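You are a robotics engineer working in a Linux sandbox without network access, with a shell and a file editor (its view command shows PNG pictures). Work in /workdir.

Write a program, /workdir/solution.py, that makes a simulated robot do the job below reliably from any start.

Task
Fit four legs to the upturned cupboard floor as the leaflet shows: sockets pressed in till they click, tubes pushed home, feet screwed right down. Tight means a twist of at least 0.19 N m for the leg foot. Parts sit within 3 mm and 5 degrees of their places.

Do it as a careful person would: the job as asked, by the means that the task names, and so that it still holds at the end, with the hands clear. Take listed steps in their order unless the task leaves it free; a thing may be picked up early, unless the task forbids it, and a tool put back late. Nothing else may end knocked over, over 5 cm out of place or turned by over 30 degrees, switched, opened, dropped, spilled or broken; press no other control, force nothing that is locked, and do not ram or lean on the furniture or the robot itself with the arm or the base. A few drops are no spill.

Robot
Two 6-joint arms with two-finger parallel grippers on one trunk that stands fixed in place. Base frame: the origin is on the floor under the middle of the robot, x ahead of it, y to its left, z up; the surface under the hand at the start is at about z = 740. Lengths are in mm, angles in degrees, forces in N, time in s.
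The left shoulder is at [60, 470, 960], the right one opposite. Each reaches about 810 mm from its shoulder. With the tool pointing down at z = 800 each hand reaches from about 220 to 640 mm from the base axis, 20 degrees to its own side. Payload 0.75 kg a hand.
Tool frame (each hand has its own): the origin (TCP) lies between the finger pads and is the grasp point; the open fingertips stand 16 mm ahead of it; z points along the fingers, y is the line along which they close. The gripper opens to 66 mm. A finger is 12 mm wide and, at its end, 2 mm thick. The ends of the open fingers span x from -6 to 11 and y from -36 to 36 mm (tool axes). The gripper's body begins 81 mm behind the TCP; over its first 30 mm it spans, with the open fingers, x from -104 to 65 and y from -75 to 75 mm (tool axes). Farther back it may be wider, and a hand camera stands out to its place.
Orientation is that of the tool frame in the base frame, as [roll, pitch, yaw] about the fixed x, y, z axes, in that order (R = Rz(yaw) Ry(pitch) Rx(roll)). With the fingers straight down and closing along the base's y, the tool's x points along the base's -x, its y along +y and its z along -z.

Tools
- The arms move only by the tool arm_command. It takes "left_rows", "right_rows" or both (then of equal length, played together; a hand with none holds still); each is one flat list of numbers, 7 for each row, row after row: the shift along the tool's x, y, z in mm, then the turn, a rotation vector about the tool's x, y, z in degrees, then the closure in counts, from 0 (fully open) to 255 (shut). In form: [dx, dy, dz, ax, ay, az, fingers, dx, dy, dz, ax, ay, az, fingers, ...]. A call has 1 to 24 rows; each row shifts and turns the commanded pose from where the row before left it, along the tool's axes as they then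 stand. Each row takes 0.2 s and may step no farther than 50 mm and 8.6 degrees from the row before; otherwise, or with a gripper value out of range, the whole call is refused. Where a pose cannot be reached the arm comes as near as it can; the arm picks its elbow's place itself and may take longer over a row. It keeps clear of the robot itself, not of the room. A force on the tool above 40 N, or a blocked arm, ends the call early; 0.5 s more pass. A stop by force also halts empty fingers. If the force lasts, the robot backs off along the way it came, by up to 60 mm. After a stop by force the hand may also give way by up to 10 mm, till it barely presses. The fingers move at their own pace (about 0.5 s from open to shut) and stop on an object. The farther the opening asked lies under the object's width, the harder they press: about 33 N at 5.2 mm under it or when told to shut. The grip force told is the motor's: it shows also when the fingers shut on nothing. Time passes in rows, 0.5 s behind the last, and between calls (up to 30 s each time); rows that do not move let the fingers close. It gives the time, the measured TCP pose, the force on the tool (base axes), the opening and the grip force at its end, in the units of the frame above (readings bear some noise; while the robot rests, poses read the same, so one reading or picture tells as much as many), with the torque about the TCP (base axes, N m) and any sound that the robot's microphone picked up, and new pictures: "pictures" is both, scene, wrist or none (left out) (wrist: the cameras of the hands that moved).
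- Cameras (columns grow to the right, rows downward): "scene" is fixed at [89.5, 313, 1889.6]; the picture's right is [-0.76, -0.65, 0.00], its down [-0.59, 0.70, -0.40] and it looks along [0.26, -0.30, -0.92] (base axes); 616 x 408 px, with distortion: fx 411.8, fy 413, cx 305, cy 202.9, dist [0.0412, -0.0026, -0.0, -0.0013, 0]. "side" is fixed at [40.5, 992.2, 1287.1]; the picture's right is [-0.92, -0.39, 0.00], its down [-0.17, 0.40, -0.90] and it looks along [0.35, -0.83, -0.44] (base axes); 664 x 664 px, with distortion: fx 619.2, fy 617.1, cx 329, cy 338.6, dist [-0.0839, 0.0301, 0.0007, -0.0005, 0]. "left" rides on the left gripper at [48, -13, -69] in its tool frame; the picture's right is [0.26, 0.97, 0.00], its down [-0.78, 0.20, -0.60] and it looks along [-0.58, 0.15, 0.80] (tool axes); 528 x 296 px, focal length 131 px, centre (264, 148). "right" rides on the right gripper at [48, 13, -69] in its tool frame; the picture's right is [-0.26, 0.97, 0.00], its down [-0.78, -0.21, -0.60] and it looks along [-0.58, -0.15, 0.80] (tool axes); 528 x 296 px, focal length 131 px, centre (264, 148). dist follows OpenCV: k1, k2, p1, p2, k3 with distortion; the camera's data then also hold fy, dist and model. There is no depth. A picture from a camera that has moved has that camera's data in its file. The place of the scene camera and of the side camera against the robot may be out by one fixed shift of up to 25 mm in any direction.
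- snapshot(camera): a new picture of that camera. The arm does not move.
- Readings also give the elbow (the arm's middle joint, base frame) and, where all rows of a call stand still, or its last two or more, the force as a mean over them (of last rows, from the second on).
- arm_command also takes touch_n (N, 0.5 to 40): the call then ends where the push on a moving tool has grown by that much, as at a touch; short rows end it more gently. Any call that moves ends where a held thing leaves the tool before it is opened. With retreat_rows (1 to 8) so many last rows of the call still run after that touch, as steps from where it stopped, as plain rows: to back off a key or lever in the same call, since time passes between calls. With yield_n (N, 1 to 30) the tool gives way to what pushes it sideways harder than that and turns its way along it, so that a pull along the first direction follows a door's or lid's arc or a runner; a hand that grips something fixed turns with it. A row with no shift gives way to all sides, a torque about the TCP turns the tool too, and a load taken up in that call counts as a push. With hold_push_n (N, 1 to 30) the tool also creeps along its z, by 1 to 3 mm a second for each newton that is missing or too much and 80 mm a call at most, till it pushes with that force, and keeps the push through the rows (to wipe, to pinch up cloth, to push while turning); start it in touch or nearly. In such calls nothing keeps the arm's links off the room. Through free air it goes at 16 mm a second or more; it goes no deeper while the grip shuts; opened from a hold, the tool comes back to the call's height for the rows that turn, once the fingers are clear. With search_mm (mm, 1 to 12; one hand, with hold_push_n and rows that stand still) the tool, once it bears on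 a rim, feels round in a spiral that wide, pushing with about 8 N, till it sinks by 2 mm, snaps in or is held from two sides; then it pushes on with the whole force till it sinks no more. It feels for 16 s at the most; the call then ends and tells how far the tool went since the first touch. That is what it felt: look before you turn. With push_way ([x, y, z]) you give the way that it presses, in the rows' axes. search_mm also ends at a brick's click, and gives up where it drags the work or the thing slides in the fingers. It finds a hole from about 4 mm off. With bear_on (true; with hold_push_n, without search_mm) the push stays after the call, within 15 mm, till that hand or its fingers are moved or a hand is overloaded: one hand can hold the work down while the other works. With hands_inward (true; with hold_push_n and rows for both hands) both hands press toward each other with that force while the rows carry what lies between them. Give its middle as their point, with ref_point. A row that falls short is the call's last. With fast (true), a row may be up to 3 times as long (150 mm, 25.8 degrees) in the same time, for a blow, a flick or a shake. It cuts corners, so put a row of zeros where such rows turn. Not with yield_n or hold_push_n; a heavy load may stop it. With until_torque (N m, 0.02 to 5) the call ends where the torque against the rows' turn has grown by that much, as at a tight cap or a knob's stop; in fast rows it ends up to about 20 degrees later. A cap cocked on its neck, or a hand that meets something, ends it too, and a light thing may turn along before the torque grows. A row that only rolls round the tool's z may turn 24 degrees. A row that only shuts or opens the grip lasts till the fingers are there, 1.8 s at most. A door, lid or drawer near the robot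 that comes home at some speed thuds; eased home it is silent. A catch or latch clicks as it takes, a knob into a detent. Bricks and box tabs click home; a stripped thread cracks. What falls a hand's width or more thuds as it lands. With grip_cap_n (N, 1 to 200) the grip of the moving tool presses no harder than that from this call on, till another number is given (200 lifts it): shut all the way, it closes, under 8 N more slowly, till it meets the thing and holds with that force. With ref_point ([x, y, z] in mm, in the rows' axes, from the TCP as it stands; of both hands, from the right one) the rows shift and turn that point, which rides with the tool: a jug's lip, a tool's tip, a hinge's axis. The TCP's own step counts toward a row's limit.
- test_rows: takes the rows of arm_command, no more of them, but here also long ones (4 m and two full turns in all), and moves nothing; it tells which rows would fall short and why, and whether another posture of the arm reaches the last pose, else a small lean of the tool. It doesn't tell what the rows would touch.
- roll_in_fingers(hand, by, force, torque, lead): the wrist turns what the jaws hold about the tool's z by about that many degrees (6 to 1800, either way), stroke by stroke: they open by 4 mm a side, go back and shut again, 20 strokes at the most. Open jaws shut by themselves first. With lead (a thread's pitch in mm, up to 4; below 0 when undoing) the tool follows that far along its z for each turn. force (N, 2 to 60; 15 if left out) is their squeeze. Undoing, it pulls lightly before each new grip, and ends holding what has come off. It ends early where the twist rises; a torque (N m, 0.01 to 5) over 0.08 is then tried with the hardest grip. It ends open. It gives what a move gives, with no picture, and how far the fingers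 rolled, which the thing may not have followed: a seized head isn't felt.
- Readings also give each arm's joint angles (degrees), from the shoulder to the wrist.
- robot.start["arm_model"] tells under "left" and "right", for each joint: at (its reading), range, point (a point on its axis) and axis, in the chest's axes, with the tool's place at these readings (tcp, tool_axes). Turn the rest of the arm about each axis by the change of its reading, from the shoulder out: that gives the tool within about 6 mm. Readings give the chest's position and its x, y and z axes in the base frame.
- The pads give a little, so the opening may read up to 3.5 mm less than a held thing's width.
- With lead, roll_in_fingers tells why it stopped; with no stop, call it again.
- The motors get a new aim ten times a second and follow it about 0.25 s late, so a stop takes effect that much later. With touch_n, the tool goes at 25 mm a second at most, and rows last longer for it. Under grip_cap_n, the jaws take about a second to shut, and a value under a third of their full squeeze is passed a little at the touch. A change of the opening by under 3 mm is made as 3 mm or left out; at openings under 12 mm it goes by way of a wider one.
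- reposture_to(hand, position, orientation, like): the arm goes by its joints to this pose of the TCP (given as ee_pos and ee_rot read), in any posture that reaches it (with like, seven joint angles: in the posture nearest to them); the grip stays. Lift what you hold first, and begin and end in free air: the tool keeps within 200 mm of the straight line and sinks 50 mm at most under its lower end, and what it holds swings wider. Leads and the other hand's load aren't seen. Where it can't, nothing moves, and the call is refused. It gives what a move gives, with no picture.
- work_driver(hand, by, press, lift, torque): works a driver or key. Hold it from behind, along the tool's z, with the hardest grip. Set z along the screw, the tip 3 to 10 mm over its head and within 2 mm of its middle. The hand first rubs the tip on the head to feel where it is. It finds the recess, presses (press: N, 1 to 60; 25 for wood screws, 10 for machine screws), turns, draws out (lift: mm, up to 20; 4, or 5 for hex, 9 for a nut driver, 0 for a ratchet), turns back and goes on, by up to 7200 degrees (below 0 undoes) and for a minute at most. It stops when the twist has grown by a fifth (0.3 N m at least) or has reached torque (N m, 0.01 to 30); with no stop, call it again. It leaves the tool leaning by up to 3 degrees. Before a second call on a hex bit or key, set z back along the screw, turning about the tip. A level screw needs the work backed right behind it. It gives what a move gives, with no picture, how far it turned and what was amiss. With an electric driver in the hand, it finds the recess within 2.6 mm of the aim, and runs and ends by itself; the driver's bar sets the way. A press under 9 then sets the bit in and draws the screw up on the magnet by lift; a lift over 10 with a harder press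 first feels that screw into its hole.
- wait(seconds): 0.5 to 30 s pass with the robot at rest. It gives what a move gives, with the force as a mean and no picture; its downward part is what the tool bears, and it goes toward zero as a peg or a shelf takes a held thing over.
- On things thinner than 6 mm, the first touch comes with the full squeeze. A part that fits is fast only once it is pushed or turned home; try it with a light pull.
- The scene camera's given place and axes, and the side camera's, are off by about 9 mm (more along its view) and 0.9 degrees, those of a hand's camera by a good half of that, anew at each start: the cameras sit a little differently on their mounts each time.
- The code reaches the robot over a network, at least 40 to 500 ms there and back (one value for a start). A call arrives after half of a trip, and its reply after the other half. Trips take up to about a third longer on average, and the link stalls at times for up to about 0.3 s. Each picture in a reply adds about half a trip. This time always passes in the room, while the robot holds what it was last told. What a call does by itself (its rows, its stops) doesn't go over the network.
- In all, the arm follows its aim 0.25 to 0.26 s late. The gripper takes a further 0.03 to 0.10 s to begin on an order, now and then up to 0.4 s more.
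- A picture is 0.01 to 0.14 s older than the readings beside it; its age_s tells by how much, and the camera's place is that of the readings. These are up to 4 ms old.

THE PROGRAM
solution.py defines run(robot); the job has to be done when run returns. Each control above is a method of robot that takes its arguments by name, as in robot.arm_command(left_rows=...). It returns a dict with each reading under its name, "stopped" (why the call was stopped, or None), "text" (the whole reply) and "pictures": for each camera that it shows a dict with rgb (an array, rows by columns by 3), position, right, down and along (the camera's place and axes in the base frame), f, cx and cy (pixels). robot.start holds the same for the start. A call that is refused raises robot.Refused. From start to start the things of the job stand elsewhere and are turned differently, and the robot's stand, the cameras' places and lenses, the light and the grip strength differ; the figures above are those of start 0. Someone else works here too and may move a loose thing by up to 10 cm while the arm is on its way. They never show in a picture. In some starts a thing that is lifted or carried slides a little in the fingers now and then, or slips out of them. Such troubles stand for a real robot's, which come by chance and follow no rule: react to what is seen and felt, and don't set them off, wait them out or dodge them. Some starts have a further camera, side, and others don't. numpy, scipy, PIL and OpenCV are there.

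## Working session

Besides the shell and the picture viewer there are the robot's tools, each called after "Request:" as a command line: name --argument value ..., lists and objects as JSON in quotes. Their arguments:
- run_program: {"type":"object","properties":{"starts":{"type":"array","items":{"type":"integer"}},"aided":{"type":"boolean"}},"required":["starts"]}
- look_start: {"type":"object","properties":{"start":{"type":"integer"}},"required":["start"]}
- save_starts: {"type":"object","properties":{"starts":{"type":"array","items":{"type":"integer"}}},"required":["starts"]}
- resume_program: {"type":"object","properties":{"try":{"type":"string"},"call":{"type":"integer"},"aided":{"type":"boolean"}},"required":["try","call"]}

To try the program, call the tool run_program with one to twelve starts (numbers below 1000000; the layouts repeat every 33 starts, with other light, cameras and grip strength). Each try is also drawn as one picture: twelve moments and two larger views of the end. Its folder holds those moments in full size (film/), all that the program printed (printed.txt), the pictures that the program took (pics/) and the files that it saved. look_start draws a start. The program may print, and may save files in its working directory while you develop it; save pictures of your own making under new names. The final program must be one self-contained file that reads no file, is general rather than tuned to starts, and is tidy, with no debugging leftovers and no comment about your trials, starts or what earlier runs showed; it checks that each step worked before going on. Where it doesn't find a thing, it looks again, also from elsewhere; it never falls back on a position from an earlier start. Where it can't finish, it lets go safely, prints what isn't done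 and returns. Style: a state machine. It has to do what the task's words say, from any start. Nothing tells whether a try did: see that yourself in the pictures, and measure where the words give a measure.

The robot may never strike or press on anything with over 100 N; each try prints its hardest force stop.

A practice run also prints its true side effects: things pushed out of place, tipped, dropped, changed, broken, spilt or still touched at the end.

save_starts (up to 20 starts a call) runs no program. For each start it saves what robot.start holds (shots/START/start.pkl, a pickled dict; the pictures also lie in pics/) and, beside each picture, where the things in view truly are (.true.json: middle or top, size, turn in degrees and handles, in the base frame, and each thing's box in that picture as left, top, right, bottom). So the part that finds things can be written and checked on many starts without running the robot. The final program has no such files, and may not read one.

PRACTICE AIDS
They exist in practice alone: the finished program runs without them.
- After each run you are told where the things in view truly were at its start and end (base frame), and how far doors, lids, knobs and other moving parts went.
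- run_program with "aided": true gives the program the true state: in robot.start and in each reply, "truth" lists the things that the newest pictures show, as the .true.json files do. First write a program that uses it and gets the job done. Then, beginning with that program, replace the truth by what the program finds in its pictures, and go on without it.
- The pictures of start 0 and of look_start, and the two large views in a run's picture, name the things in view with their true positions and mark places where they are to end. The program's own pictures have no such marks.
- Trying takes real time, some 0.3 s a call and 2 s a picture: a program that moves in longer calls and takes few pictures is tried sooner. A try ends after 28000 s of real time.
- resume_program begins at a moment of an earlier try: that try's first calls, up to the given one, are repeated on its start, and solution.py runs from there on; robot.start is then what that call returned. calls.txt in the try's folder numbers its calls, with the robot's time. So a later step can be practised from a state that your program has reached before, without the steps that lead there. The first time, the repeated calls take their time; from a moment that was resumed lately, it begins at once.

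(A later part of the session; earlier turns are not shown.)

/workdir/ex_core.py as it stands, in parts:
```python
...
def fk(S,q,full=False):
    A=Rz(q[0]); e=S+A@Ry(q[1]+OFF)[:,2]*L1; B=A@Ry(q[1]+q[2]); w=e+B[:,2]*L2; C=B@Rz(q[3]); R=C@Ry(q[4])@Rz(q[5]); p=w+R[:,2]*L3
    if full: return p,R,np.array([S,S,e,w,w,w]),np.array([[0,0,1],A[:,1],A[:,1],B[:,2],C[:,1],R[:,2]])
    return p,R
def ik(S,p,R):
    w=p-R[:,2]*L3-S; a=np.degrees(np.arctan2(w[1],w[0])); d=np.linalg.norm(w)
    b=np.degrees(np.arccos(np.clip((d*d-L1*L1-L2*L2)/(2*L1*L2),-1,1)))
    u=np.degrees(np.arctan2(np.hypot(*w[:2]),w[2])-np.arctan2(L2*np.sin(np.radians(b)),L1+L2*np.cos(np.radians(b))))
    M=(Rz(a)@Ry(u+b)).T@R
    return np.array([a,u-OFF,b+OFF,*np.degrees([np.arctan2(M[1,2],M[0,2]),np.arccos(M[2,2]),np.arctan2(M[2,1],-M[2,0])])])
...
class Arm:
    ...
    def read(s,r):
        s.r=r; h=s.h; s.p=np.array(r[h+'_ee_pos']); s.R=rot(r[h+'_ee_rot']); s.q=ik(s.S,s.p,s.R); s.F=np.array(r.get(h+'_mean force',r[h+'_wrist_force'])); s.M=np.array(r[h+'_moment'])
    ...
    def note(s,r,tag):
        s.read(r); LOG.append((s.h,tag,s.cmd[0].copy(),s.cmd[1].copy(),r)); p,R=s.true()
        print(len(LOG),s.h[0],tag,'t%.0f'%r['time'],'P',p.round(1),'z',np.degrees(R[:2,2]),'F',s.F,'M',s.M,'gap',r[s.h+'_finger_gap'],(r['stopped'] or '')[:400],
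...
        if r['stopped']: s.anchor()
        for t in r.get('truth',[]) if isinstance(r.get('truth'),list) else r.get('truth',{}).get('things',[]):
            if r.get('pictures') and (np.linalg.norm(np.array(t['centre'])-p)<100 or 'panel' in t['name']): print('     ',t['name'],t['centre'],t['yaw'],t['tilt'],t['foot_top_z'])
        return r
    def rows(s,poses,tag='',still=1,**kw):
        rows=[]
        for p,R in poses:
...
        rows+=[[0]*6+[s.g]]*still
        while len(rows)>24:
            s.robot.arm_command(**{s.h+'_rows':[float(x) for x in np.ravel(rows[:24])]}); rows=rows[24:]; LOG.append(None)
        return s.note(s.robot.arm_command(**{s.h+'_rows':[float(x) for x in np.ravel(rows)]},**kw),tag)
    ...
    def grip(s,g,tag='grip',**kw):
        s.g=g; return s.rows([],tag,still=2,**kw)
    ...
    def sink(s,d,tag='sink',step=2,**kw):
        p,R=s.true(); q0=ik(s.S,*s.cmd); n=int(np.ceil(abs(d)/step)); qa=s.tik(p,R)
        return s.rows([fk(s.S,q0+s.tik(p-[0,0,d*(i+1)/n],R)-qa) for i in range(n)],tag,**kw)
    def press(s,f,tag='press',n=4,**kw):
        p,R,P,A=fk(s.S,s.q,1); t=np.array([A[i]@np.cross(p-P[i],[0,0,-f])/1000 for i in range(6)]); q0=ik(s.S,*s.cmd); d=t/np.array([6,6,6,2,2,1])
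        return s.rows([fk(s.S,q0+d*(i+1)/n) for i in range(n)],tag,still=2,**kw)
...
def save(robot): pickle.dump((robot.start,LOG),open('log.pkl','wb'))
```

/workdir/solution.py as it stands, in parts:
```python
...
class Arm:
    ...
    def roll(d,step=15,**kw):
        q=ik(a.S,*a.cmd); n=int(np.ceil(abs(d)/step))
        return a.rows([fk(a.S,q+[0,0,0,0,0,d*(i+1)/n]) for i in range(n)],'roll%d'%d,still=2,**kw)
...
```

Request:
resume_program --try "008_start0" --call 135 --aided true

```text
start 0: the program ran to its end; ended at 297 s after 13 calls; force stops 0; side effects: none; picture: runs/009_start0/film.png
truly, at the start (base frame, mm): leg tube middle [370.0, -288.0, 800.0], turned -32.0 degrees; leg tube middle [438.0, -185.0, 800.0], turned 93.0 degrees; leg tube middle [513.0, -230.0, 800.0], turned -90.0 degrees; leg tube middle [687.0, -216.0, 800.0], turned 116.0 degrees; leg socket middle [337.0, 345.0, 763.0], turned -90.0 degrees; leg foot middle [551.0, 469.0, 760.0], turned -7.0 degrees; leg socket middle [425.0, 345.0, 763.0], turned -90.0 degrees; leg foot middle [520.0, 565.0, 760.0], turned -49.0 degrees; leg socket middle [513.0, 345.0, 763.0], turned -90.0 degrees; leg foot middle [315.0, -378.0, 760.0], turned 99.0 degrees; leg socket middle [758.0, 349.0, 760.0], turned 98.0 degrees; leg foot middle [531.0, -339.0, 760.0], turned -80.0 degrees; cupboard floor panel middle [460.0, 59.0, 758.0], turned -90.0 degrees
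truly, at the end (base frame, mm): leg tube middle [364.0, 218.0, 825.0], turned -30.0 degrees; leg tube middle [438.0, -185.0, 800.0], turned 93.0 degrees; leg tube middle [513.0, -230.0, 800.0], turned -90.0 degrees; leg tube middle [687.0, -216.0, 800.0], turned 116.0 degrees; leg socket middle [362.0, 220.0, 768.0], turned -111.0 degrees; leg foot middle [367.0, 215.0, 891.0], turned 166.0 degrees; leg socket middle [425.0, 345.0, 763.0], turned -90.0 degrees; leg foot middle [520.0, 565.0, 760.0], turned -49.0 degrees; leg socket middle [513.0, 345.0, 763.0], turned -90.0 degrees; leg foot middle [315.0, -378.0, 760.0], turned 99.0 degrees; leg socket middle [758.0, 349.0, 760.0], turned 98.0 degrees; leg foot middle [531.0, -339.0, 760.0], turned -80.0 degrees; cupboard floor panel middle [451.0, 68.0, 758.0], turned -88.0 degrees
.2  
      leg tube [361.0, 220.0, 823.0] 0.0 1 [762.0, 883.0]
      leg foot [361.0, 219.0, 889.0] -108.0 1 [868.0, 910.0]
      cupboard floor panel [451.0, 68.0, 758.0] -88.0 0 [740.0, 776.0]
4 l roll30 t238 P [ 360.40  219.50  911.40] z [-0.16 -0.37] F [-0.32  0.11 11.00] M [ 0.29  0.35  0.07] gap 54.2  
      leg tube [361.0, 220.0, 823.0] -2.0 1 [762.0, 883.0]
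      leg foot [360.0, 219.0, 889.0] -138.0 1 [868.0, 910.0]
      cupboard floor panel [451.0, 68.0, 758.0] -88.0 0 [740.0, 776.0]
5 l roll30 t239 P [ 360.10  220.40  911.40] z [-0.28 -0.25] F [ 0.05  0.00  9.39] M [ 0.22  0.23  0.11] gap 54.2  
      leg tube [361.0, 220.0, 823.0] -3.0 1 [762.0, 883.0]
      leg foot [361.0, 220.0, 889.0] -168.0 1 [868.0, 910.0]
      cupboard floor panel [451.0, 68.0, 758.0] -88.0 0 [740.0, 776.0]
6 l press t241 P [ 361.10  220.60  911.30] z [-0.10 -0.18] F [-4.97  5.02  2.21] M [-0.07  0.07 -0.07] gap 54.2  
7 l grip t243 P [ 360.90  220.50  910.70] z [-0.23 -0.12] F [-4.85  4.17  0.86] M [ 0.06  0.00  0.00] gap 66.0  
      leg tube [361.0, 221.0, 823.0] -4.0 0 [763.0, 883.0]
      leg foot [361.0, 221.0, 889.0] -168.0 0 [868.0, 909.0]
      cupboard floor panel [451.0, 68.0, 758.0] -88.0 0 [740.0, 776.0]
8 l rif t283 P [ 365.70  217.80  928.80] z [ 0.64 -0.48] F [ 1.69 -1.59  1.94] M [ 0.06  0.05  0.01] gap 0.0 the grip shut on nothing ['fingers rolled: 30.0', 'strokes: 1']
9 l look t284 P [ 364.80  218.10  928.50] z [ 0.35 -0.36] F [-0.43 -0.03  1.20] M [-0.02 -0.06  0.05] gap 66.0  
      leg foot [366.0, 216.0, 891.0] 163.0 3 [868.0, 913.0]
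      cupboard floor panel [451.0, 68.0, 758.0] -88.0 0 [740.0, 776.0]
10 l rif t289 P [ 365.20  217.80  928.00] z [ 0.50 -0.49] F [ 0.88 -1.14  1.01] M [ 0.06  0.00  0.04] gap 0.0 the jaws are shut, and hold nothing ['fingers rolled: 0.0', 'strokes: 0']
11 l look t291 P [ 365.60  217.80  928.10] z [ 0.58 -0.56] F [ 1.15 -1.48  1.40] M [ 0.10 -0.02  0.01] gap 66.0  
      leg foot [366.0, 216.0, 891.0] 164.0 3 [868.0, 913.0]
      cupboard floor panel [451.0, 68.0, 758.0] -88.0 0 [740.0, 776.0]
12 l rif t296 P [ 364.80  218.20  930.20] z [ 0.51 -0.49] F [-0.99  0.52  1.57] M [ 0.12  0.02  0.04] gap 0.0 the jaws are shut, and hold nothing ['fingers rolled: 0.0', 'strokes: 0']
13 l look t297 P [ 364.50  219.10  930.20] z [ 0.42 -0.29] F [-1.79  1.37  1.03] M [-0.04 -0.06 -0.03] gap 65.5  
      leg foot [367.0, 215.0, 891.0] 166.0 4 [868.0, 914.0]
      cupboard floor panel [451.0, 68.0, 758.0] -88.0 0 [740.0, 776.0]
```

```bash
cd /workdir; cat runs/009_start0/printed.txt | grep -v panel | cut -c1-400 | head -18
```

```text
1 l look t233 P [ 362.80  219.60  912.40] z [ 0.46 -0.25] F [  1.14   0.20  11.50] M [ 0.20  0.11  0.05] gap 54.2  
      leg tube [361.0, 220.0, 823.0] 8.0 1 [762.0, 883.0]
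      leg foot [362.0, 219.0, 890.0] -48.0 1 [869.0, 911.0]
2 l roll30 t235 P [ 362.50  219.20  912.10] z [ 0.30 -0.37] F [ 1.24 -0.43 10.51] M [ 0.21  0.24  0.04] gap 54.2  
      leg tube [362.0, 220.0, 823.0] 2.0 1 [762.0, 883.0]
      leg foot [362.0, 219.0, 889.0] -77.0 1 [868.0, 911.0]
3 l roll30 t236 P [ 361.30  219.40  911.70] z [ 0.07 -0.48] F [-0.56  0.05  9.35] M [ 0.03  0.04  0.07] gap 54.2  
      leg tube [361.0, 220.0, 823.0] 0.0 1 [762.0, 883.0]
      leg foot [361.0, 219.0, 889.0] -108.0 1 [868.0, 910.0]
4 l roll30 t238 P [ 360.40  219.50  911.40] z [-0.16 -0.37] F [-0.32  0.11 11.00] M [ 0.29  0.35  0.07] gap 54.2  
      leg tube [361.0, 220.0, 823.0] -2.0 1 [762.0, 883.0]
      leg foot [360.0, 219.0, 889.0] -138.0 1 [868.0, 910.0]
5 l roll30 t239 P [ 360.10  220.40  911.40] z [-0.28 -0.25] F [ 0.05  0.00  9.39] M [ 0.22  0.23  0.11] gap 54.2  
      leg tube [361.0, 220.0, 823.0] -3.0 1 [762.0, 883.0]
      leg foot [361.0, 220.0, 889.0] -168.0 1 [868.0, 910.0]
6 l press t241 P [ 361.10  220.60  911.30] z [-0.10 -0.18] F [-4.97  5.02  2.21] M [-0.07  0.07 -0.07] gap 54.2  
7 l grip t243 P [ 360.90  220.50  910.70] z [-0.23 -0.12] F [-4.85  4.17  0.86] M [ 0.06  0.00  0.00] gap 66.0  
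      leg tube [361.0, 221.0, 823.0] -4.0 0 [763.0, 883.0]
```

```bash
cd /workdir; python3 - <<'E'
s=open('ex_core.py').read()
a=s.index("        for t in r.get('truth'"); b=s.index("        return r\n    def rows")
s=s[:a]+"""        T=r.get('truth',[]); T=T if isinstance(T,list) else T['things']
        if r.get('pictures'): print('     ',' | '.join('%s %d,%d,%d y%d t%d %d-%d'%(t['name'].split()[-1][:4],*t['centre'],t['yaw'],t['tilt'],*t['foot_top_z']) for t in T if np.linalg.norm((np.array(t['centre'])-p)[:2])<50 or 'panel' in t['name']))
"""+s[b:]
s=s.replace("""'P',p.round(1),'z',np.degrees(R[:2,2]),'F',s.F,'M',s.M,""","""'P %.1f %.1f %.1f z %.1f %.1f F %.1f %.1f %.1f M %.2f %.2f %.2f'%(*p,*np.degrees(R[:2,2]),*s.F,*s.M),'q6 %.1f e6 %.1f'%(s.q[5],ik(s.S,*s.cmd)[5]-s.q[5]),""")
s=s.replace("    def press(s","""    def roll(s,d,step=20,**kw):
        q=ik(s.S,*s.cmd); n=int(np.ceil(abs(d)/step))
        return s.rows([fk(s.S,q+[0,0,0,0,0,d*(i+1)/n]) for i in range(n)],'roll%d'%d,still=1,**kw)
    def press(s""")
open('ex_core.py','w').write(s)
E
cat ex_core.py > solution.py; cat >> solution.py <<'E'
def run(robot):
    try: main(robot)
    finally: save(robot)
def main(robot):
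    a=Arm(robot,'left'); b=Arm(robot,'right'); W=dict(pictures='both'); a.g=0
    a.roll(-240,**W)
    for i in range(6):
        a.grip(255); a.sink(2.5,still=0); a.roll(120); a.roll(120,**W); a.grip(0); a.roll(-240)
E
```

```text
(no output)
```

Request:
resume_program --try "009_start0" --call 142 --aided true

```text
start 0: the program ran to its end; ended at 318 s after 37 calls; force stops 0; side effects: none; picture: runs/010_start0/film.png
truly, at the start (base frame, mm): leg tube middle [370.0, -288.0, 800.0], turned -32.0 degrees; leg tube middle [438.0, -185.0, 800.0], turned 93.0 degrees; leg tube middle [513.0, -230.0, 800.0], turned -90.0 degrees; leg tube middle [687.0, -216.0, 800.0], turned 116.0 degrees; leg socket middle [337.0, 345.0, 763.0], turned -90.0 degrees; leg foot middle [551.0, 469.0, 760.0], turned -7.0 degrees; leg socket middle [425.0, 345.0, 763.0], turned -90.0 degrees; leg foot middle [520.0, 565.0, 760.0], turned -49.0 degrees; leg socket middle [513.0, 345.0, 763.0], turned -90.0 degrees; leg foot middle [315.0, -378.0, 760.0], turned 99.0 degrees; leg socket middle [758.0, 349.0, 760.0], turned 98.0 degrees; leg foot middle [531.0, -339.0, 760.0], turned -80.0 degrees; cupboard floor panel middle [460.0, 59.0, 758.0], turned -90.0 degrees
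truly, at the end (base frame, mm): leg tube middle [361.0, 221.0, 823.0], turned -131.0 degrees; leg tube middle [438.0, -185.0, 800.0], turned 93.0 degrees; leg tube middle [513.0, -230.0, 800.0], turned -90.0 degrees; leg tube middle [687.0, -216.0, 800.0], turned 116.0 degrees; leg socket middle [361.0, 221.0, 766.0], turned -112.0 degrees; leg foot middle [361.0, 221.0, 878.0], turned -163.0 degrees; leg socket middle [425.0, 345.0, 763.0], turned -90.0 degrees; leg foot middle [520.0, 565.0, 760.0], turned -49.0 degrees; leg socket middle [513.0, 345.0, 763.0], turned -90.0 degrees; leg foot middle [315.0, -378.0, 760.0], turned 99.0 degrees; leg socket middle [758.0, 349.0, 760.0], turned 98.0 degrees; leg foot middle [531.0, -339.0, 760.0], turned -80.0 degrees; cupboard floor panel middle [451.0, 68.0, 758.0], turned -88.0 degrees
0.5 gap 66.0  
19 l roll-240 t282 P 361.8 218.6 902.5 z 0.2 -0.4 F 0.0 1.2 0.8 M 0.09 0.06 -0.13 q6 -118.8 e6 -0.3 gap 66.0  
20 l grip t284 P 361.6 218.7 902.4 z 0.1 -0.4 F -2.7 2.4 1.2 M -0.14 -0.22 0.08 q6 -118.9 e6 -0.2 gap 54.2  
21 l sink t285 P 361.7 218.6 902.3 z 0.1 -0.4 F -3.6 2.4 4.1 M 0.12 0.02 0.06 q6 -118.9 e6 -0.2 gap 54.2  
22 l roll120 t287 P 361.9 219.9 901.5 z 0.0 -0.3 F 1.6 0.1 5.7 M 0.37 0.15 0.09 q6 0.8 e6 0.1 gap 54.2  
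23 l roll120 t289 P 360.0 221.1 900.6 z -0.4 0.1 F -3.6 2.9 6.3 M 0.39 0.51 0.15 q6 120.2 e6 0.7 gap 54.2  
      tube 359,220,823 y114 t3 763-884 | sock 361,221,765 y-111 t0 745-786 | foot 357,220,881 y-44 t3 859-903 | pane 451,68,758 y-88 t0 740-776
24 l grip t291 P 360.8 219.6 900.5 z -0.2 -0.3 F -2.8 2.3 2.1 M 0.10 0.04 0.06 q6 120.7 e6 0.2 gap 66.0  
25 l roll-240 t294 P 361.6 219.3 900.2 z 0.2 -0.3 F 1.4 0.3 1.9 M 0.08 0.08 -0.14 q6 -119.1 e6 -0.0 gap 66.0  
26 l grip t296 P 361.6 219.1 900.1 z 0.2 -0.4 F 0.8 -0.3 2.6 M 0.15 0.04 -0.03 q6 -119.0 e6 -0.1 gap 53.8  
27 l sink t297 P 361.7 219.0 900.0 z 0.2 -0.4 F 1.4 -0.6 5.6 M 0.30 0.22 -0.05 q6 -119.0 e6 -0.1 gap 53.8  
28 l roll120 t299 P 361.3 220.0 899.7 z 0.1 -0.2 F -1.7 1.1 6.6 M 0.35 0.22 0.08 q6 0.5 e6 0.4 gap 53.8  
29 l roll120 t301 P 359.7 221.2 898.5 z -0.3 0.1 F -3.6 3.2 5.5 M 0.41 0.46 0.14 q6 120.1 e6 0.8 gap 53.8  
      tube 360,220,823 y44 t2 763-884 | sock 361,221,765 y-111 t0 745-786 | foot 358,220,879 y77 t2 857-901 | pane 451,68,758 y-88 t0 740-776
30 l grip t302 P 361.2 219.5 898.3 z -0.0 -0.4 F -2.2 1.8 2.5 M 0.12 0.04 0.10 q6 120.6 e6 0.3 gap 65.8  
31 l roll-240 t306 P 361.5 219.0 898.0 z 0.2 -0.4 F 0.0 0.1 2.3 M 0.03 0.12 -0.09 q6 -118.8 e6 -0.3 gap 65.8  
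32 l grip t308 P 361.2 219.2 898.1 z 0.1 -0.4 F -2.5 2.5 0.9 M -0.10 -0.27 0.05 q6 -119.0 e6 -0.1 gap 54.4  
33 l sink t309 P 361.5 218.6 897.9 z 0.1 -0.5 F -0.4 0.5 5.7 M 0.27 0.21 0.00 q6 -119.0 e6 -0.1 gap 54.4  
34 l roll120 t311 P 361.2 220.2 897.2 z 0.1 -0.2 F -3.4 1.7 6.2 M 0.27 0.07 0.07 q6 0.7 e6 0.2 gap 54.4  
35 l roll120 t313 P 360.5 221.6 897.2 z -0.2 0.1 F -0.8 0.3 8.4 M 0.50 0.52 0.14 q6 120.3 e6 0.6 gap 54.4  
      tube 360,220,823 y-131 t2 762-884 | sock 361,221,765 y-112 t0 745-786 | foot 358,220,878 y-163 t2 857-900 | pane 451,68,758 y-88 t0 740-776
36 l grip t314 P 362.7 218.9 897.1 z 0.4 -0.7 F 0.6 -0.5 4.1 M 0.11 0.05 0.08 q6 120.7 e6 0.2 gap 66.0  
37 l roll-240 t318 P 361.5 219.1 895.1 z 0.1 -0.4 F -2.5 2.7 0.4 M -0.06 -0.09 -0.07 q6 -118.8 e6 -0.3 gap 66.0
```

```bash
cd /workdir; cat runs/010_start0/printed.txt | cut -c1-200 | head -26
```

```text
1 l roll-240 t246 P 361.9 219.3 910.5 z 0.1 -0.4 F -0.6 -0.2 0.8 M 0.04 0.07 -0.10 q6 -118.8 e6 -0.3 gap 66.0  
      tube 361,221,823 y-4 t0 763-883 | sock 361,221,765 y-111 t0 745-786 | foot 361,221,889 y-168 t0 868-909 | pane 451,68,758 y-88 t0 740-776
2 l grip t248 P 361.8 219.1 910.4 z 0.1 -0.4 F -0.2 0.3 0.9 M 0.07 -0.07 0.00 q6 -118.8 e6 -0.3 gap 54.5  
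3 l sink t249 P 361.9 219.0 910.4 z 0.1 -0.5 F 0.3 0.8 2.9 M 0.23 0.09 0.00 q6 -118.7 e6 -0.4 gap 54.5  
4 l roll120 t251 P 361.6 219.9 909.8 z 0.0 -0.3 F -0.9 1.4 4.7 M 0.27 0.16 0.07 q6 0.6 e6 0.3 gap 54.5  
5 l roll120 t253 P 360.1 221.2 908.6 z -0.2 0.1 F 0.6 1.0 7.1 M 0.47 0.50 0.12 q6 120.6 e6 0.2 gap 54.5  
      tube 360,220,823 y-68 t2 763-884 | sock 361,221,765 y-111 t0 745-786 | foot 358,220,887 y-47 t2 865-909 | pane 451,68,758 y-88 t0 740-776
6 l grip t255 P 361.1 219.3 908.7 z 0.1 -0.3 F -1.9 1.3 1.9 M 0.08 0.03 0.02 q6 120.6 e6 0.3 gap 66.0  
7 l roll-240 t258 P 360.9 218.9 908.4 z 0.1 -0.4 F -1.7 1.4 0.5 M 0.06 0.06 -0.10 q6 -118.6 e6 -0.5 gap 66.0  
8 l grip t260 P 361.0 218.8 908.4 z 0.0 -0.5 F -0.6 0.3 2.3 M 0.14 0.03 -0.09 q6 -118.6 e6 -0.5 gap 53.8  
9 l sink t261 P 361.0 219.0 908.3 z 0.0 -0.5 F -0.5 0.2 6.7 M 0.36 0.27 -0.09 q6 -118.6 e6 -0.5 gap 53.8  
10 l roll120 t263 P 360.9 220.9 907.3 z -0.1 -0.1 F -1.3 1.6 6.0 M 0.37 0.21 0.07 q6 0.5 e6 0.3 gap 53.8  
11 l roll120 t265 P 361.0 221.2 906.8 z -0.1 -0.1 F 0.3 1.0 6.0 M 0.33 0.50 0.10 q6 120.1 e6 0.7 gap 53.8  
      tube 360,220,823 y-134 t2 763-884 | sock 361,221,765 y-111 t0 745-786 | foot 359,220,885 y74 t2 864-907 | pane 451,68,758 y-88 t0 740-776
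12 l grip t267 P 360.6 221.6 906.7 z -0.4 0.0 F -2.9 1.7 -0.2 M -0.02 -0.09 0.04 q6 120.2 e6 0.7 gap 65.8  
13 l roll-240 t270 P 362.0 218.7 905.5 z 0.2 -0.5 F 2.0 -1.1 0.5 M -0.09 -0.04 -0.05 q6 -118.6 e6 -0.5 gap 65.8  
14 l grip t272 P 361.6 219.1 905.5 z 0.0 -0.5 F -1.2 1.2 1.3 M -0.16 -0.20 -0.11 q6 -118.8 e6 -0.3 gap 54.1  
15 l sink t273 P 361.7 219.0 905.4 z 0.1 -0.5 F -0.5 1.1 5.3 M 0.20 0.11 -0.08 q6 -118.9 e6 -0.2 gap 54.1  
16 l roll120 t275 P 360.9 219.7 904.5 z -0.0 -0.2 F -2.4 2.7 3.5 M 0.16 -0.03 0.06 q6 0.6 e6 0.3 gap 54.1  
17 l roll120 t277 P 359.8 221.6 903.6 z -0.3 0.3 F -1.3 2.2 6.5 M 0.46 0.51 0.15 q6 120.0 e6 0.9 gap 54.1  
      tube 359,220,823 y167 t2 763-884 | sock 361,221,765 y-111 t0 745-786 | foot 357,220,883 y-165 t2 862-905 | pane 451,68,758 y-88 t0 740-776
18 l grip t279 P 361.3 219.6 903.4 z 0.2 -0.3 F -1.6 1.6 2.5 M 0.09 0.03 0.02 q6 120.4 e6 0.5 gap 66.0  
19 l roll-240 t282 P 361.8 218.6 902.5 z 0.2 -0.4 F 0.0 1.2 0.8 M 0.09 0.06 -0.13 q6 -118.8 e6 -0.3 gap 66.0  
20 l grip t284 P 361.6 218.7 902.4 z 0.1 -0.4 F -2.7 2.4 1.2 M -0.14 -0.22 0.08 q6 -118.9 e6 -0.2 gap 54.2  
21 l sink t285 P 361.7 218.6 902.3 z 0.1 -0.4 F -3.6 2.4 4.1 M 0.12 0.02 0.06 q6 -118.9 e6 -0.2 gap 54.2  
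22 l roll120 t287 P 361.9 219.9 901.5 z 0.0 -0.3 F 1.6 0.1 5.7 M 0.37 0.15 0.09 q6 0.8 e6 0.1 gap 54.2  
```

```bash
cd /workdir && ls && cat ex_core.py && ls runs
```

```text
an1.py
an2.py
an3.py
cal0.pkl
ex_core.py
geo.py
kin.py
mont.py
pics
runs
shots
show.py
solution.py
start0
tr.py
v
import numpy as np, pickle, time, os
from scipy.spatial.transform import Rotation as Ro
np.set_printoptions(precision=2,suppress=True,linewidth=200,sign=' ',floatmode='fixed')
def rot(rpy): return Ro.from_euler('xyz',rpy,degrees=True).as_matrix()
def rv(w): return Ro.from_rotvec(w,degrees=True).as_matrix()
def lg(R): return Ro.from_matrix(R).as_rotvec(degrees=True)
def Rz(a): c,s=np.cos(np.radians(a)),np.sin(np.radians(a)); return np.array([[c,-s,0],[s,c,0],[0,0,1.]])
def Ry(a): c,s=np.cos(np.radians(a)),np.sin(np.radians(a)); return np.array([[c,0,s],[0,1.,0],[-s,0,c]])
def down(az=0,lean=0): return Rz(az)@Ry(180-lean)
L1,L2,L3,OFF=305.85,300.0,199.72,11.27
def fk(S,q,full=False):
    A=Rz(q[0]); e=S+A@Ry(q[1]+OFF)[:,2]*L1; B=A@Ry(q[1]+q[2]); w=e+B[:,2]*L2; C=B@Rz(q[3]); R=C@Ry(q[4])@Rz(q[5]); p=w+R[:,2]*L3
    if full: return p,R,np.array([S,S,e,w,w,w]),np.array([[0,0,1],A[:,1],A[:,1],B[:,2],C[:,1],R[:,2]])
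    return p,R
def ik(S,p,R):
    w=p-R[:,2]*L3-S; a=np.degrees(np.arctan2(w[1],w[0])); d=np.linalg.norm(w)
    b=np.degrees(np.arccos(np.clip((d*d-L1*L1-L2*L2)/(2*L1*L2),-1,1)))
    u=np.degrees(np.arctan2(np.hypot(*w[:2]),w[2])-np.arctan2(L2*np.sin(np.radians(b)),L1+L2*np.cos(np.radians(b))))
    M=(Rz(a)@Ry(u+b)).T@R
    return np.array([a,u-OFF,b+OFF,*np.degrees([np.arctan2(M[1,2],M[0,2]),np.arccos(M[2,2]),np.arctan2(M[2,1],-M[2,0])])])
def torques(S,q,F,M):
    p,R,P,A=fk(S,q,1); t=np.array([A[i]@(np.cross(P[3]-P[i],F)/1000+M) for i in range(6)]); return t
LOG=[]
class Arm:
    def __init__(s,robot,h):
        s.robot=robot; s.h=h; s.S=np.array([60,470 if h=='left' else -470,960.]); s.read(robot.start); s.cmd=(s.p,s.R); s.g=0; s.dir=np.zeros(6)
        s.dq=np.array([-.5,-.13,.63,1.77,-1.02,.23]) if h=='left' else np.array([-.59,0,.19,1.48,1.66,-2.92]); s.sh=np.array([0,-.8,0]) if h=='left' else np.array([6.4,-1,0])
    def read(s,r):
        s.r=r; h=s.h; s.p=np.array(r[h+'_ee_pos']); s.R=rot(r[h+'_ee_rot']); s.q=ik(s.S,s.p,s.R); s.F=np.array(r.get(h+'_mean force',r[h+'_wrist_force'])); s.M=np.array(r[h+'_moment'])
    def true(s): return fk(s.S+s.sh,s.q+s.dq)
    def tik(s,p,R): return ik(s.S+s.sh,np.array(p,float),R)-s.dq
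    def note(s,r,tag):
        s.read(r); LOG.append((s.h,tag,s.cmd[0].copy(),s.cmd[1].copy(),r)); p,R=s.true()
        print(len(LOG),s.h[0],tag,'t%.0f'%r['time'],'P %.1f %.1f %.1f z %.1f %.1f F %.1f %.1f %.1f M %.2f %.2f %.2f'%(*p,*np.degrees(R[:2,2]),*s.F,*s.M),'q6 %.1f e6 %.1f'%(s.q[5],ik(s.S,*s.cmd)[5]-s.q[5]),'gap',r[s.h+'_finger_gap'],(r['stopped'] or '')[:400],
              [l for l in r['text'].split('\n') if not l.startswith(('left_','right_','chest','time','left joints','right joints','truth','stop'))] or '')
        if r['stopped']: s.anchor()
        T=r.get('truth',[]); T=T if isinstance(T,list) else T['things']
        if r.get('pictures'): print('     ',' | '.join('%s %d,%d,%d y%d t%d %d-%d'%(t['name'].split()[-1][:4],*t['centre'],t['yaw'],t['tilt'],*t['foot_top_z']) for t in T if np.linalg.norm((np.array(t['centre'])-p)[:2])<50 or 'panel' in t['name']))
        return r
    def rows(s,poses,tag='',still=1,**kw):
        rows=[]
        for p,R in poses:
            s.dir=np.clip(s.dir+(ik(s.S,p,R)-ik(s.S,*s.cmd))/DB,-1,1); p0,R0=s.cmd; rows.append([*(R0.T@(p-p0)),*lg(R0.T@R),s.g]); s.cmd=(p,R)
        rows+=[[0]*6+[s.g]]*still
        while len(rows)>24:
            s.robot.arm_command(**{s.h+'_rows':[float(x) for x in np.ravel(rows[:24])]}); rows=rows[24:]; LOG.append(None)
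        return s.note(s.robot.arm_command(**{s.h+'_rows':[float(x) for x in np.ravel(rows)]},**kw),tag)
    def goq(s,q,tag='',step=35,**kw):
        q0=ik(s.S,*s.cmd); n=1
        while True:
            P=[fk(s.S,q0+(q-q0)*i/n) for i in range(n+1)]
            if all(np.linalg.norm(a[0]-b[0])<step and np.linalg.norm(lg(a[1].T@b[1]))<8.4 for a,b in zip(P,P[1:])): break
            n+=1
        return s.rows(P[1:],tag,**kw)
    def go(s,p,R,tag='',**kw): return s.goq(s.tik(p,R),tag,**kw)
    def line(s,d,tag='',step=20,**kw):
        p,R=s.cmd; d=np.array(d,float); n=int(np.ceil(np.linalg.norm(d)/step)) or 1
        return s.rows([(p+d*(i+1)/n,R) for i in range(n)],tag,**kw)
    def grip(s,g,tag='grip',**kw):
        s.g=g; return s.rows([],tag,still=2,**kw)
    def repost(s,p,R):
        s.cmd=fk(s.S,s.tik(p,R))
        return s.note(s.robot.reposture_to(hand=s.h,position=[float(x) for x in s.cmd[0]],orientation=[float(x) for x in Ro.from_matrix(s.cmd[1]).as_euler('xyz',degrees=True)]),'repost')
    def exact(s,p,R,n=2,**kw):
        qt=s.tik(p,R); up=s.tik(np.array(p)+[0,0,15],R)-qt+np.array([1.,0,0,1,0,1]); qc=qt.copy()
        for i in range(n+1):
            s.goq(qc+up,'up',still=0) if i==0 else None
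            s.rows([fk(s.S,qc+up*k) for k in (.5,1,1,.6,.3,.1,0)],'exact',**(kw if i==n else {})); qc=qc+qt-s.q
    def anchor(s): s.cmd=(s.p,s.R); s.dir=np.zeros(6)
    def fine(s,p,R,n=4,tag='fine',**kw):
        qt=s.tik(p,R)
        for i in range(n):
            e=qt-s.q; pt,Rt=s.true()
            if np.linalg.norm(pt-p)<.6 and np.linalg.norm(lg(Rt.T@R))<.5: break
            act=abs(e)>np.array([.04,.05,.06,.15,.1,.3]); sg=np.sign(e)
            s.goq(ik(s.S,*s.cmd)+act*(e+(sg-s.dir)*DB),tag,step=12,still=1)
        if kw: s.rows([],tag,**kw)
    def appr(s,p,R,n=4,tol=.7,**kw):
        p=np.array(p,float); qt=s.tik(p,R); up=s.tik(p+[0,0,10],R)-qt; up=np.where(up<0,-1,1)*np.maximum(abs(up),np.array([.6,1.8,1.4,.6,.9,.8]))
        qc=ik(s.S,*s.cmd)+qt-s.q
        s.goq(qc+up,'pre',still=0)
        for i in range(n):
            s.rows([fk(s.S,qc+up*k) for k in ((.6,1,1) if i else ())+(.7,.45,.25,.1,0)],'appr')
            pt,Rt=s.true()
            if np.linalg.norm((pt-p)[:2])<tol and abs(pt[2]-p[2])<2 and np.linalg.norm(lg(Rt.T@R))<.6: break
            qc=qc+qt-s.q
        if kw: s.rows([],'look',**kw)
    def sink(s,d,tag='sink',step=2,**kw):
        p,R=s.true(); q0=ik(s.S,*s.cmd); n=int(np.ceil(abs(d)/step)); qa=s.tik(p,R)
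        return s.rows([fk(s.S,q0+s.tik(p-[0,0,d*(i+1)/n],R)-qa) for i in range(n)],tag,**kw)
    def roll(s,d,step=20,**kw):
        q=ik(s.S,*s.cmd); n=int(np.ceil(abs(d)/step))
        return s.rows([fk(s.S,q+[0,0,0,0,0,d*(i+1)/n]) for i in range(n)],'roll%d'%d,still=1,**kw)
    def press(s,f,tag='press',n=4,**kw):
        p,R,P,A=fk(s.S,s.q,1); t=np.array([A[i]@np.cross(p-P[i],[0,0,-f])/1000 for i in range(6)]); q0=ik(s.S,*s.cmd); d=t/np.array([6,6,6,2,2,1])
        return s.rows([fk(s.S,q0+d*(i+1)/n) for i in range(n)],tag,still=2,**kw)
DB=np.array([.15,.4,.35,.12,.2,.25])
def save(robot): pickle.dump((robot.start,LOG),open('log.pkl','wb'))
003_start0
004_start0
005_start0
006_start0
007_start0
008_start0
009_start0
010_start0
```

```bash
cd /workdir && diff solution.py ex_core.py; cat an1.py; cat kin.py; cat geo.py; cat show.py; cat tr.py
```

```text
99,106d98
< def run(robot):
<     try: main(robot)
<     finally: save(robot)
< def main(robot):
<     a=Arm(robot,'left'); b=Arm(robot,'right'); W=dict(pictures='both'); a.g=0
<     a.roll(-240,**W)
<     for i in range(6):
<         a.grip(255); a.sink(2.5,still=0); a.roll(120); a.roll(120,**W); a.grip(0); a.roll(-240)
import numpy as np, cv2, pickle
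from scipy.spatial.transform import Rotation as Ro
from scipy.optimize import least_squares
from scipy.ndimage import map_coordinates
from geo import camR
np.set_printoptions(precision=2,suppress=True,linewidth=200)
def pr(R,t,f,X):
    c=(X-t)@R; z=np.maximum(c[...,2:],1.); return c[...,:2]/z*f+[263.5,147.5],c[...,2]
def panel_edges(c,cam):
    # returns points, tangents, inward, kind
    x0,x1,y0,y1=c[0]-130,c[0]+130,c[1]-189,c[1]+211; yl=y0-22
    E=[]
    def seg(a,b,inw,kind,n):
        a,b=np.array(a,float),np.array(b,float)
        for s in (np.arange(n)+.5)/n: E.append((a+(b-a)*s,(b-a)/np.linalg.norm(b-a),np.array(inw,float),kind))
    z=740 if cam[0]<x0 else 758; seg((x0,y0+10,z),(x0,y1-4,z),(1,0,0),0,50)
    z=740 if cam[0]>x1 else 758; seg((x1,y0+10,z),(x1,y1-4,z),(-1,0,0),0,50)
    z=740 if cam[1]>y1 else 758; seg((x0+4,y1,z),(x1-4,y1,z),(0,-1,0),0,36)
    z=758 if cam[1]>y0 else 776; seg((x0+10,y0,z),(x1-10,y0,z),(0,-1,0),1,36)
    z=740 if cam[1]<yl else 776; seg((x0+10,yl,z),(x1-10,yl,z),(0,1,0),1,36)
    for sx in(-1,1):
        for sy in(-1,1):
            for a in np.arange(16)*np.pi/8:
                u=np.array([np.cos(a),np.sin(a),0]); E.append((np.array([c[0]+85*sx,c[1]+11+145*sy,758])+7*u,np.array([-u[1],u[0],0]),-u,2))
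    return [np.array(v) for v in zip(*E)]
def chans(rgb):
    a=cv2.GaussianBlur(rgb.astype(np.float32),(0,0),0.7)
    lum=a.mean(2); ref=np.percentile(lum,85)
    return [(a[...,1]-a[...,2])/ref*4,-(a[...,0])/ref,-lum/ref],lum/ref,a
def fit(p,c,draw=None,R=None,t=None):
    f=p['f']; ch,lum,a=chans(p['rgb'])
    finger=((lum<0.42)&(a[...,2]<a[...,0]*1.25+4)).astype(np.uint8)
    finger=cv2.morphologyEx(finger,cv2.MORPH_OPEN,np.ones((3,3)))
    n,lab,stt,_=cv2.connectedComponentsWithStats(finger); big=stt[:,4]>400; big[0]=0
    bad=cv2.dilate(big[lab].astype(np.uint8),np.ones((7,7))).astype(np.float32)
    def geom(R,t):
        X,T,I,k=panel_edges(c,t); uv,z=pr(R,t,f,X); d=pr(R,t,f,X+T*.1)[0]-uv; n=np.c_[-d[:,1],d[:,0]]; n/=np.linalg.norm(n,axis=1)[:,None]+1e-9
        n*=np.sign(((pr(R,t,f,X+I*.1)[0]-uv)*n).sum(1))[:,None]; return X,uv,n,k,z
    def samp(im,uv): return map_coordinates(im,[uv[...,1],uv[...,0]],order=1,cval=np.nan)
    if R is None:
        R0=camR(p); t0=np.array(p['position']); best=(-1e9,)
        cb=[cv2.GaussianBlur(x,(0,0),1.5) for x in ch]
        X,T,I,k=panel_edges(c,t0)
        g=np.arange(-6,6.1,1.0); W=np.stack(np.meshgrid(g,g,g[::2]),-1).reshape(-1,3)
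        piv=t0+R0[:,2]*80
        for w in W:
            D=Ro.from_rotvec(w,degrees=True).as_matrix(); R=D@R0; t=piv+D@(t0-piv)
            uv,z=pr(R,t,f,X); d=pr(R,t,f,X+I*.1)[0]-uv; e=pr(R,t,f,X+T*.1)[0]-uv; n=np.c_[-e[:,1],e[:,0]]; n/=np.linalg.norm(n,axis=1)[:,None]+1e-9; n*=np.sign((d*n).sum(1))[:,None]
            s=0; ok=(samp(bad,uv)==0)&(z>10)
            for j in range(3):
                m=ok&(k==j); s+=np.nansum(np.clip(samp(cb[j],uv[m]+2*n[m])-samp(cb[j],uv[m]-2*n[m]),-.3,.3))
            if s>best[0]: best=(s,R,t)
        _,R,t=best
    for half in [8,6,4,3,2,2]:
        X,uv,n,k,z=geom(R,t); o=np.arange(-half-1,half+1.01,.25); P=uv[:,None]+n[:,None]*o[None,:,None]
        V=np.zeros(P.shape[:2])
        for j in range(3): V[k==j]=samp(ch[j],P[k==j])
        G=np.nan_to_num(V[:,8:]-V[:,:-8],nan=-1); oo=o[4:-4]; i=np.clip(G.argmax(1),1,len(oo)-2); r=np.arange(len(i))
        g0,g1,g2=G[r,i-1],G[r,i],G[r,i+1]; off=oo[i]+.25*np.clip(.5*(g0-g2)/(g0-2*g1+g2-1e-9),-1,1)
        q=uv+n*off[:,None]; ok=(g1>0.07)&(samp(bad,q)==0)&(z>10)&(np.abs(off)<half-.3)
        def res(x):
            return ((pr(Ro.from_rotvec(x[:3]/100).as_matrix()@R,t+x[3:],f,X[ok])[0]-q[ok])*n[ok]).sum(1)
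        s=least_squares(lambda x:np.r_[res(x),x*.03],np.zeros(6),loss='cauchy',f_scale=max(.4,half/6))
        R=Ro.from_rotvec(s.x[:3]/100).as_matrix()@R; t=t+s.x[3:]
    rr=s.fun[:-6]; C=np.linalg.inv(s.jac.T@s.jac)*.4**2
    if draw is not None:
        im=cv2.resize(p['rgb'][...,::-1],None,fx=2,fy=2,interpolation=cv2.INTER_CUBIC)
        for u,o_ in zip(geom(R,t)[1],ok):
            if abs(u).max()<1e4: cv2.circle(im,(int(u[0]*2+.5),int(u[1]*2+.5)),1,(0,255,0) if o_ else (0,0,255),-1)
        draw.append(im)
    return R,t,dict(n=int((abs(rr)<1).sum()),med=np.median(abs(rr)),sd=np.sqrt(np.diag(C)),X=X[ok],q=q[ok],nn=n[ok],k=k[ok],rr=rr)
def rot(rpy): return Ro.from_euler('xyz',rpy,degrees=True).as_matrix()
if __name__=='__main__':
    s,L=pickle.load(open('runs/003_start0/log.pkl','rb')); ims=[]; out=[]
    for i,(h,tag,pc,Rc,r) in enumerate(L):
        if tag!='cal': continue
        p=r['pictures'][h]; R,t,inf=fit(p,[460,59],ims)
        Rt=rot(r[h+'_ee_rot']); pt=np.array(r[h+'_ee_pos']); R0=camR(p); D=R@R0.T
        tcp=t+D@(pt-p['position']); w=Ro.from_matrix(D).as_rotvec(degrees=True)
        print(i,h[0],np.array(r[h+'_joint angles']).round(0),'rot',w,'tool',Rt.T@w,'dtcp',tcp-pt,inf['n'],'%.2f'%inf['med'],'%.2f'%inf['sd'][3:].max())
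    from mont import mont
    cv2.imwrite('v/a.png',cv2.resize(mont(ims[1::5],2),None,fx=.8,fy=.8,interpolation=cv2.INTER_AREA))
    print('cam in tool',Rt.T@(p['position']-pt),Rt.T@R0)
import numpy as np
from scipy.spatial.transform import Rotation as Ro
def rot(rpy): return Ro.from_euler('xyz',rpy,degrees=True).as_matrix()
def rv(w): return Ro.from_rotvec(w,degrees=True).as_matrix()
J=[0,1,3,4,5,6]
class Kin:
    def __init__(s,m):
        s.q0=np.array(m['at'])[J]; s.P=np.array(m['point'])[J]+[0,0,960]; s.A=np.array(m['axis'])[J]; s.A/=np.linalg.norm(s.A,axis=1)[:,None]
        s.p=np.array(m['tcp'])+[0,0,960]; u,_,v=np.linalg.svd(np.array(m['tool_axes']).T); s.R=u@v
    def fk(s,q,full=False):
        R=np.eye(3); t=np.zeros(3); P=[];A=[]
        for i in range(6):
            P.append(R@s.P[i]+t); A.append(R@s.A[i])
            D=rv(s.A[i]*(q[i]-s.q0[i])); t=t+R@(s.P[i]-D@s.P[i]); R=R@D
        return (R@s.p+t,R@s.R)+((np.array(P),np.array(A)) if full else ())
def jac(k,q):
    p,R,P,A=k.fk(q,1); return np.vstack([np.cross(A,p-P).T,A.T])
def ik(k,p,R,q):
    q=np.array(q,float)
    for i in range(30):
        p1,R1=k.fk(q); e=np.r_[p-p1,Ro.from_matrix(R@R1.T).as_rotvec()]
        q+=np.degrees(np.linalg.solve(jac(k,q),e))
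        if abs(e).max()<1e-5: break
    return q
import numpy as np, cv2
from scipy.spatial.transform import Rotation as Ro
def camR(p):
    R=np.array([p['right'],p['down'],p['along']],float).T
    u,_,v=np.linalg.svd(R); return u@v
def K(p): return np.array([[p['f'],0,p['cx']],[0,p.get('fy',p['f']),p['cy']],[0,0,1.]])
def proj(p,X):
    Xc=(np.atleast_2d(X)-p['position'])@camR(p)
    return cv2.projectPoints(Xc.reshape(-1,1,3),np.zeros(3),np.zeros(3),K(p),np.array(p.get('dist',np.zeros(5)),float))[0].reshape(-1,2)
def ortho(p,z,x0=200,x1=850,y0=-600,y1=720,s=1.):
    xs=np.arange(x1,x0,-1/s); ys=np.arange(y1,y0,-1/s)
    Y,X=np.meshgrid(ys,xs)
    P=np.stack([X,Y,np.full_like(X,z)],-1).reshape(-1,3)
    uv=proj(p,P).reshape(X.shape+(2,)).astype(np.float32)
    return cv2.remap(p['rgb'],uv[...,0],uv[...,1],cv2.INTER_CUBIC)[...,::-1].copy()
import pickle,cv2,sys,numpy as np
from mont import *
# show.py run gamma scale cols [crop x0 x1 y0 y1] -- ids
run=sys.argv[1]; gam=float(sys.argv[2]); sc=float(sys.argv[3]); cols=int(sys.argv[4]); x0,x1,y0,y1=map(int,sys.argv[5:9]); ids=list(map(int,sys.argv[9:]))
s,L=pickle.load(open(run+'/log.pkl','rb')); ims=[]
for i,l in enumerate(L):
    if l and l[0] in l[4].get('pictures',{}) and (not ids or i+1 in ids):
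        im=l[4]['pictures'][l[0]]['rgb'][y0:y1,x0:x1,::-1]; im=(255*(im/255.)**gam).astype(np.uint8)
        im=cv2.resize(im,None,fx=sc,fy=sc,interpolation=cv2.INTER_CUBIC); cv2.putText(im,str(i+1),(5,25),0,0.9,(0,255,0),2); ims.append(im)
cv2.imwrite('v/a.png',mont(ims,cols))
import json,glob,pickle
def truth(s):
    T={}
    for f in glob.glob(f'/workdir/shots/{s}/pics/*.true.json'):
        for t in json.load(open(f))['things']:
            T[(t['name'],tuple(t['centre']))]=t
    return [T[k] for k in sorted(T)]
def start(s): return pickle.load(open(f'/workdir/shots/{s}/start.pkl','rb'))
```

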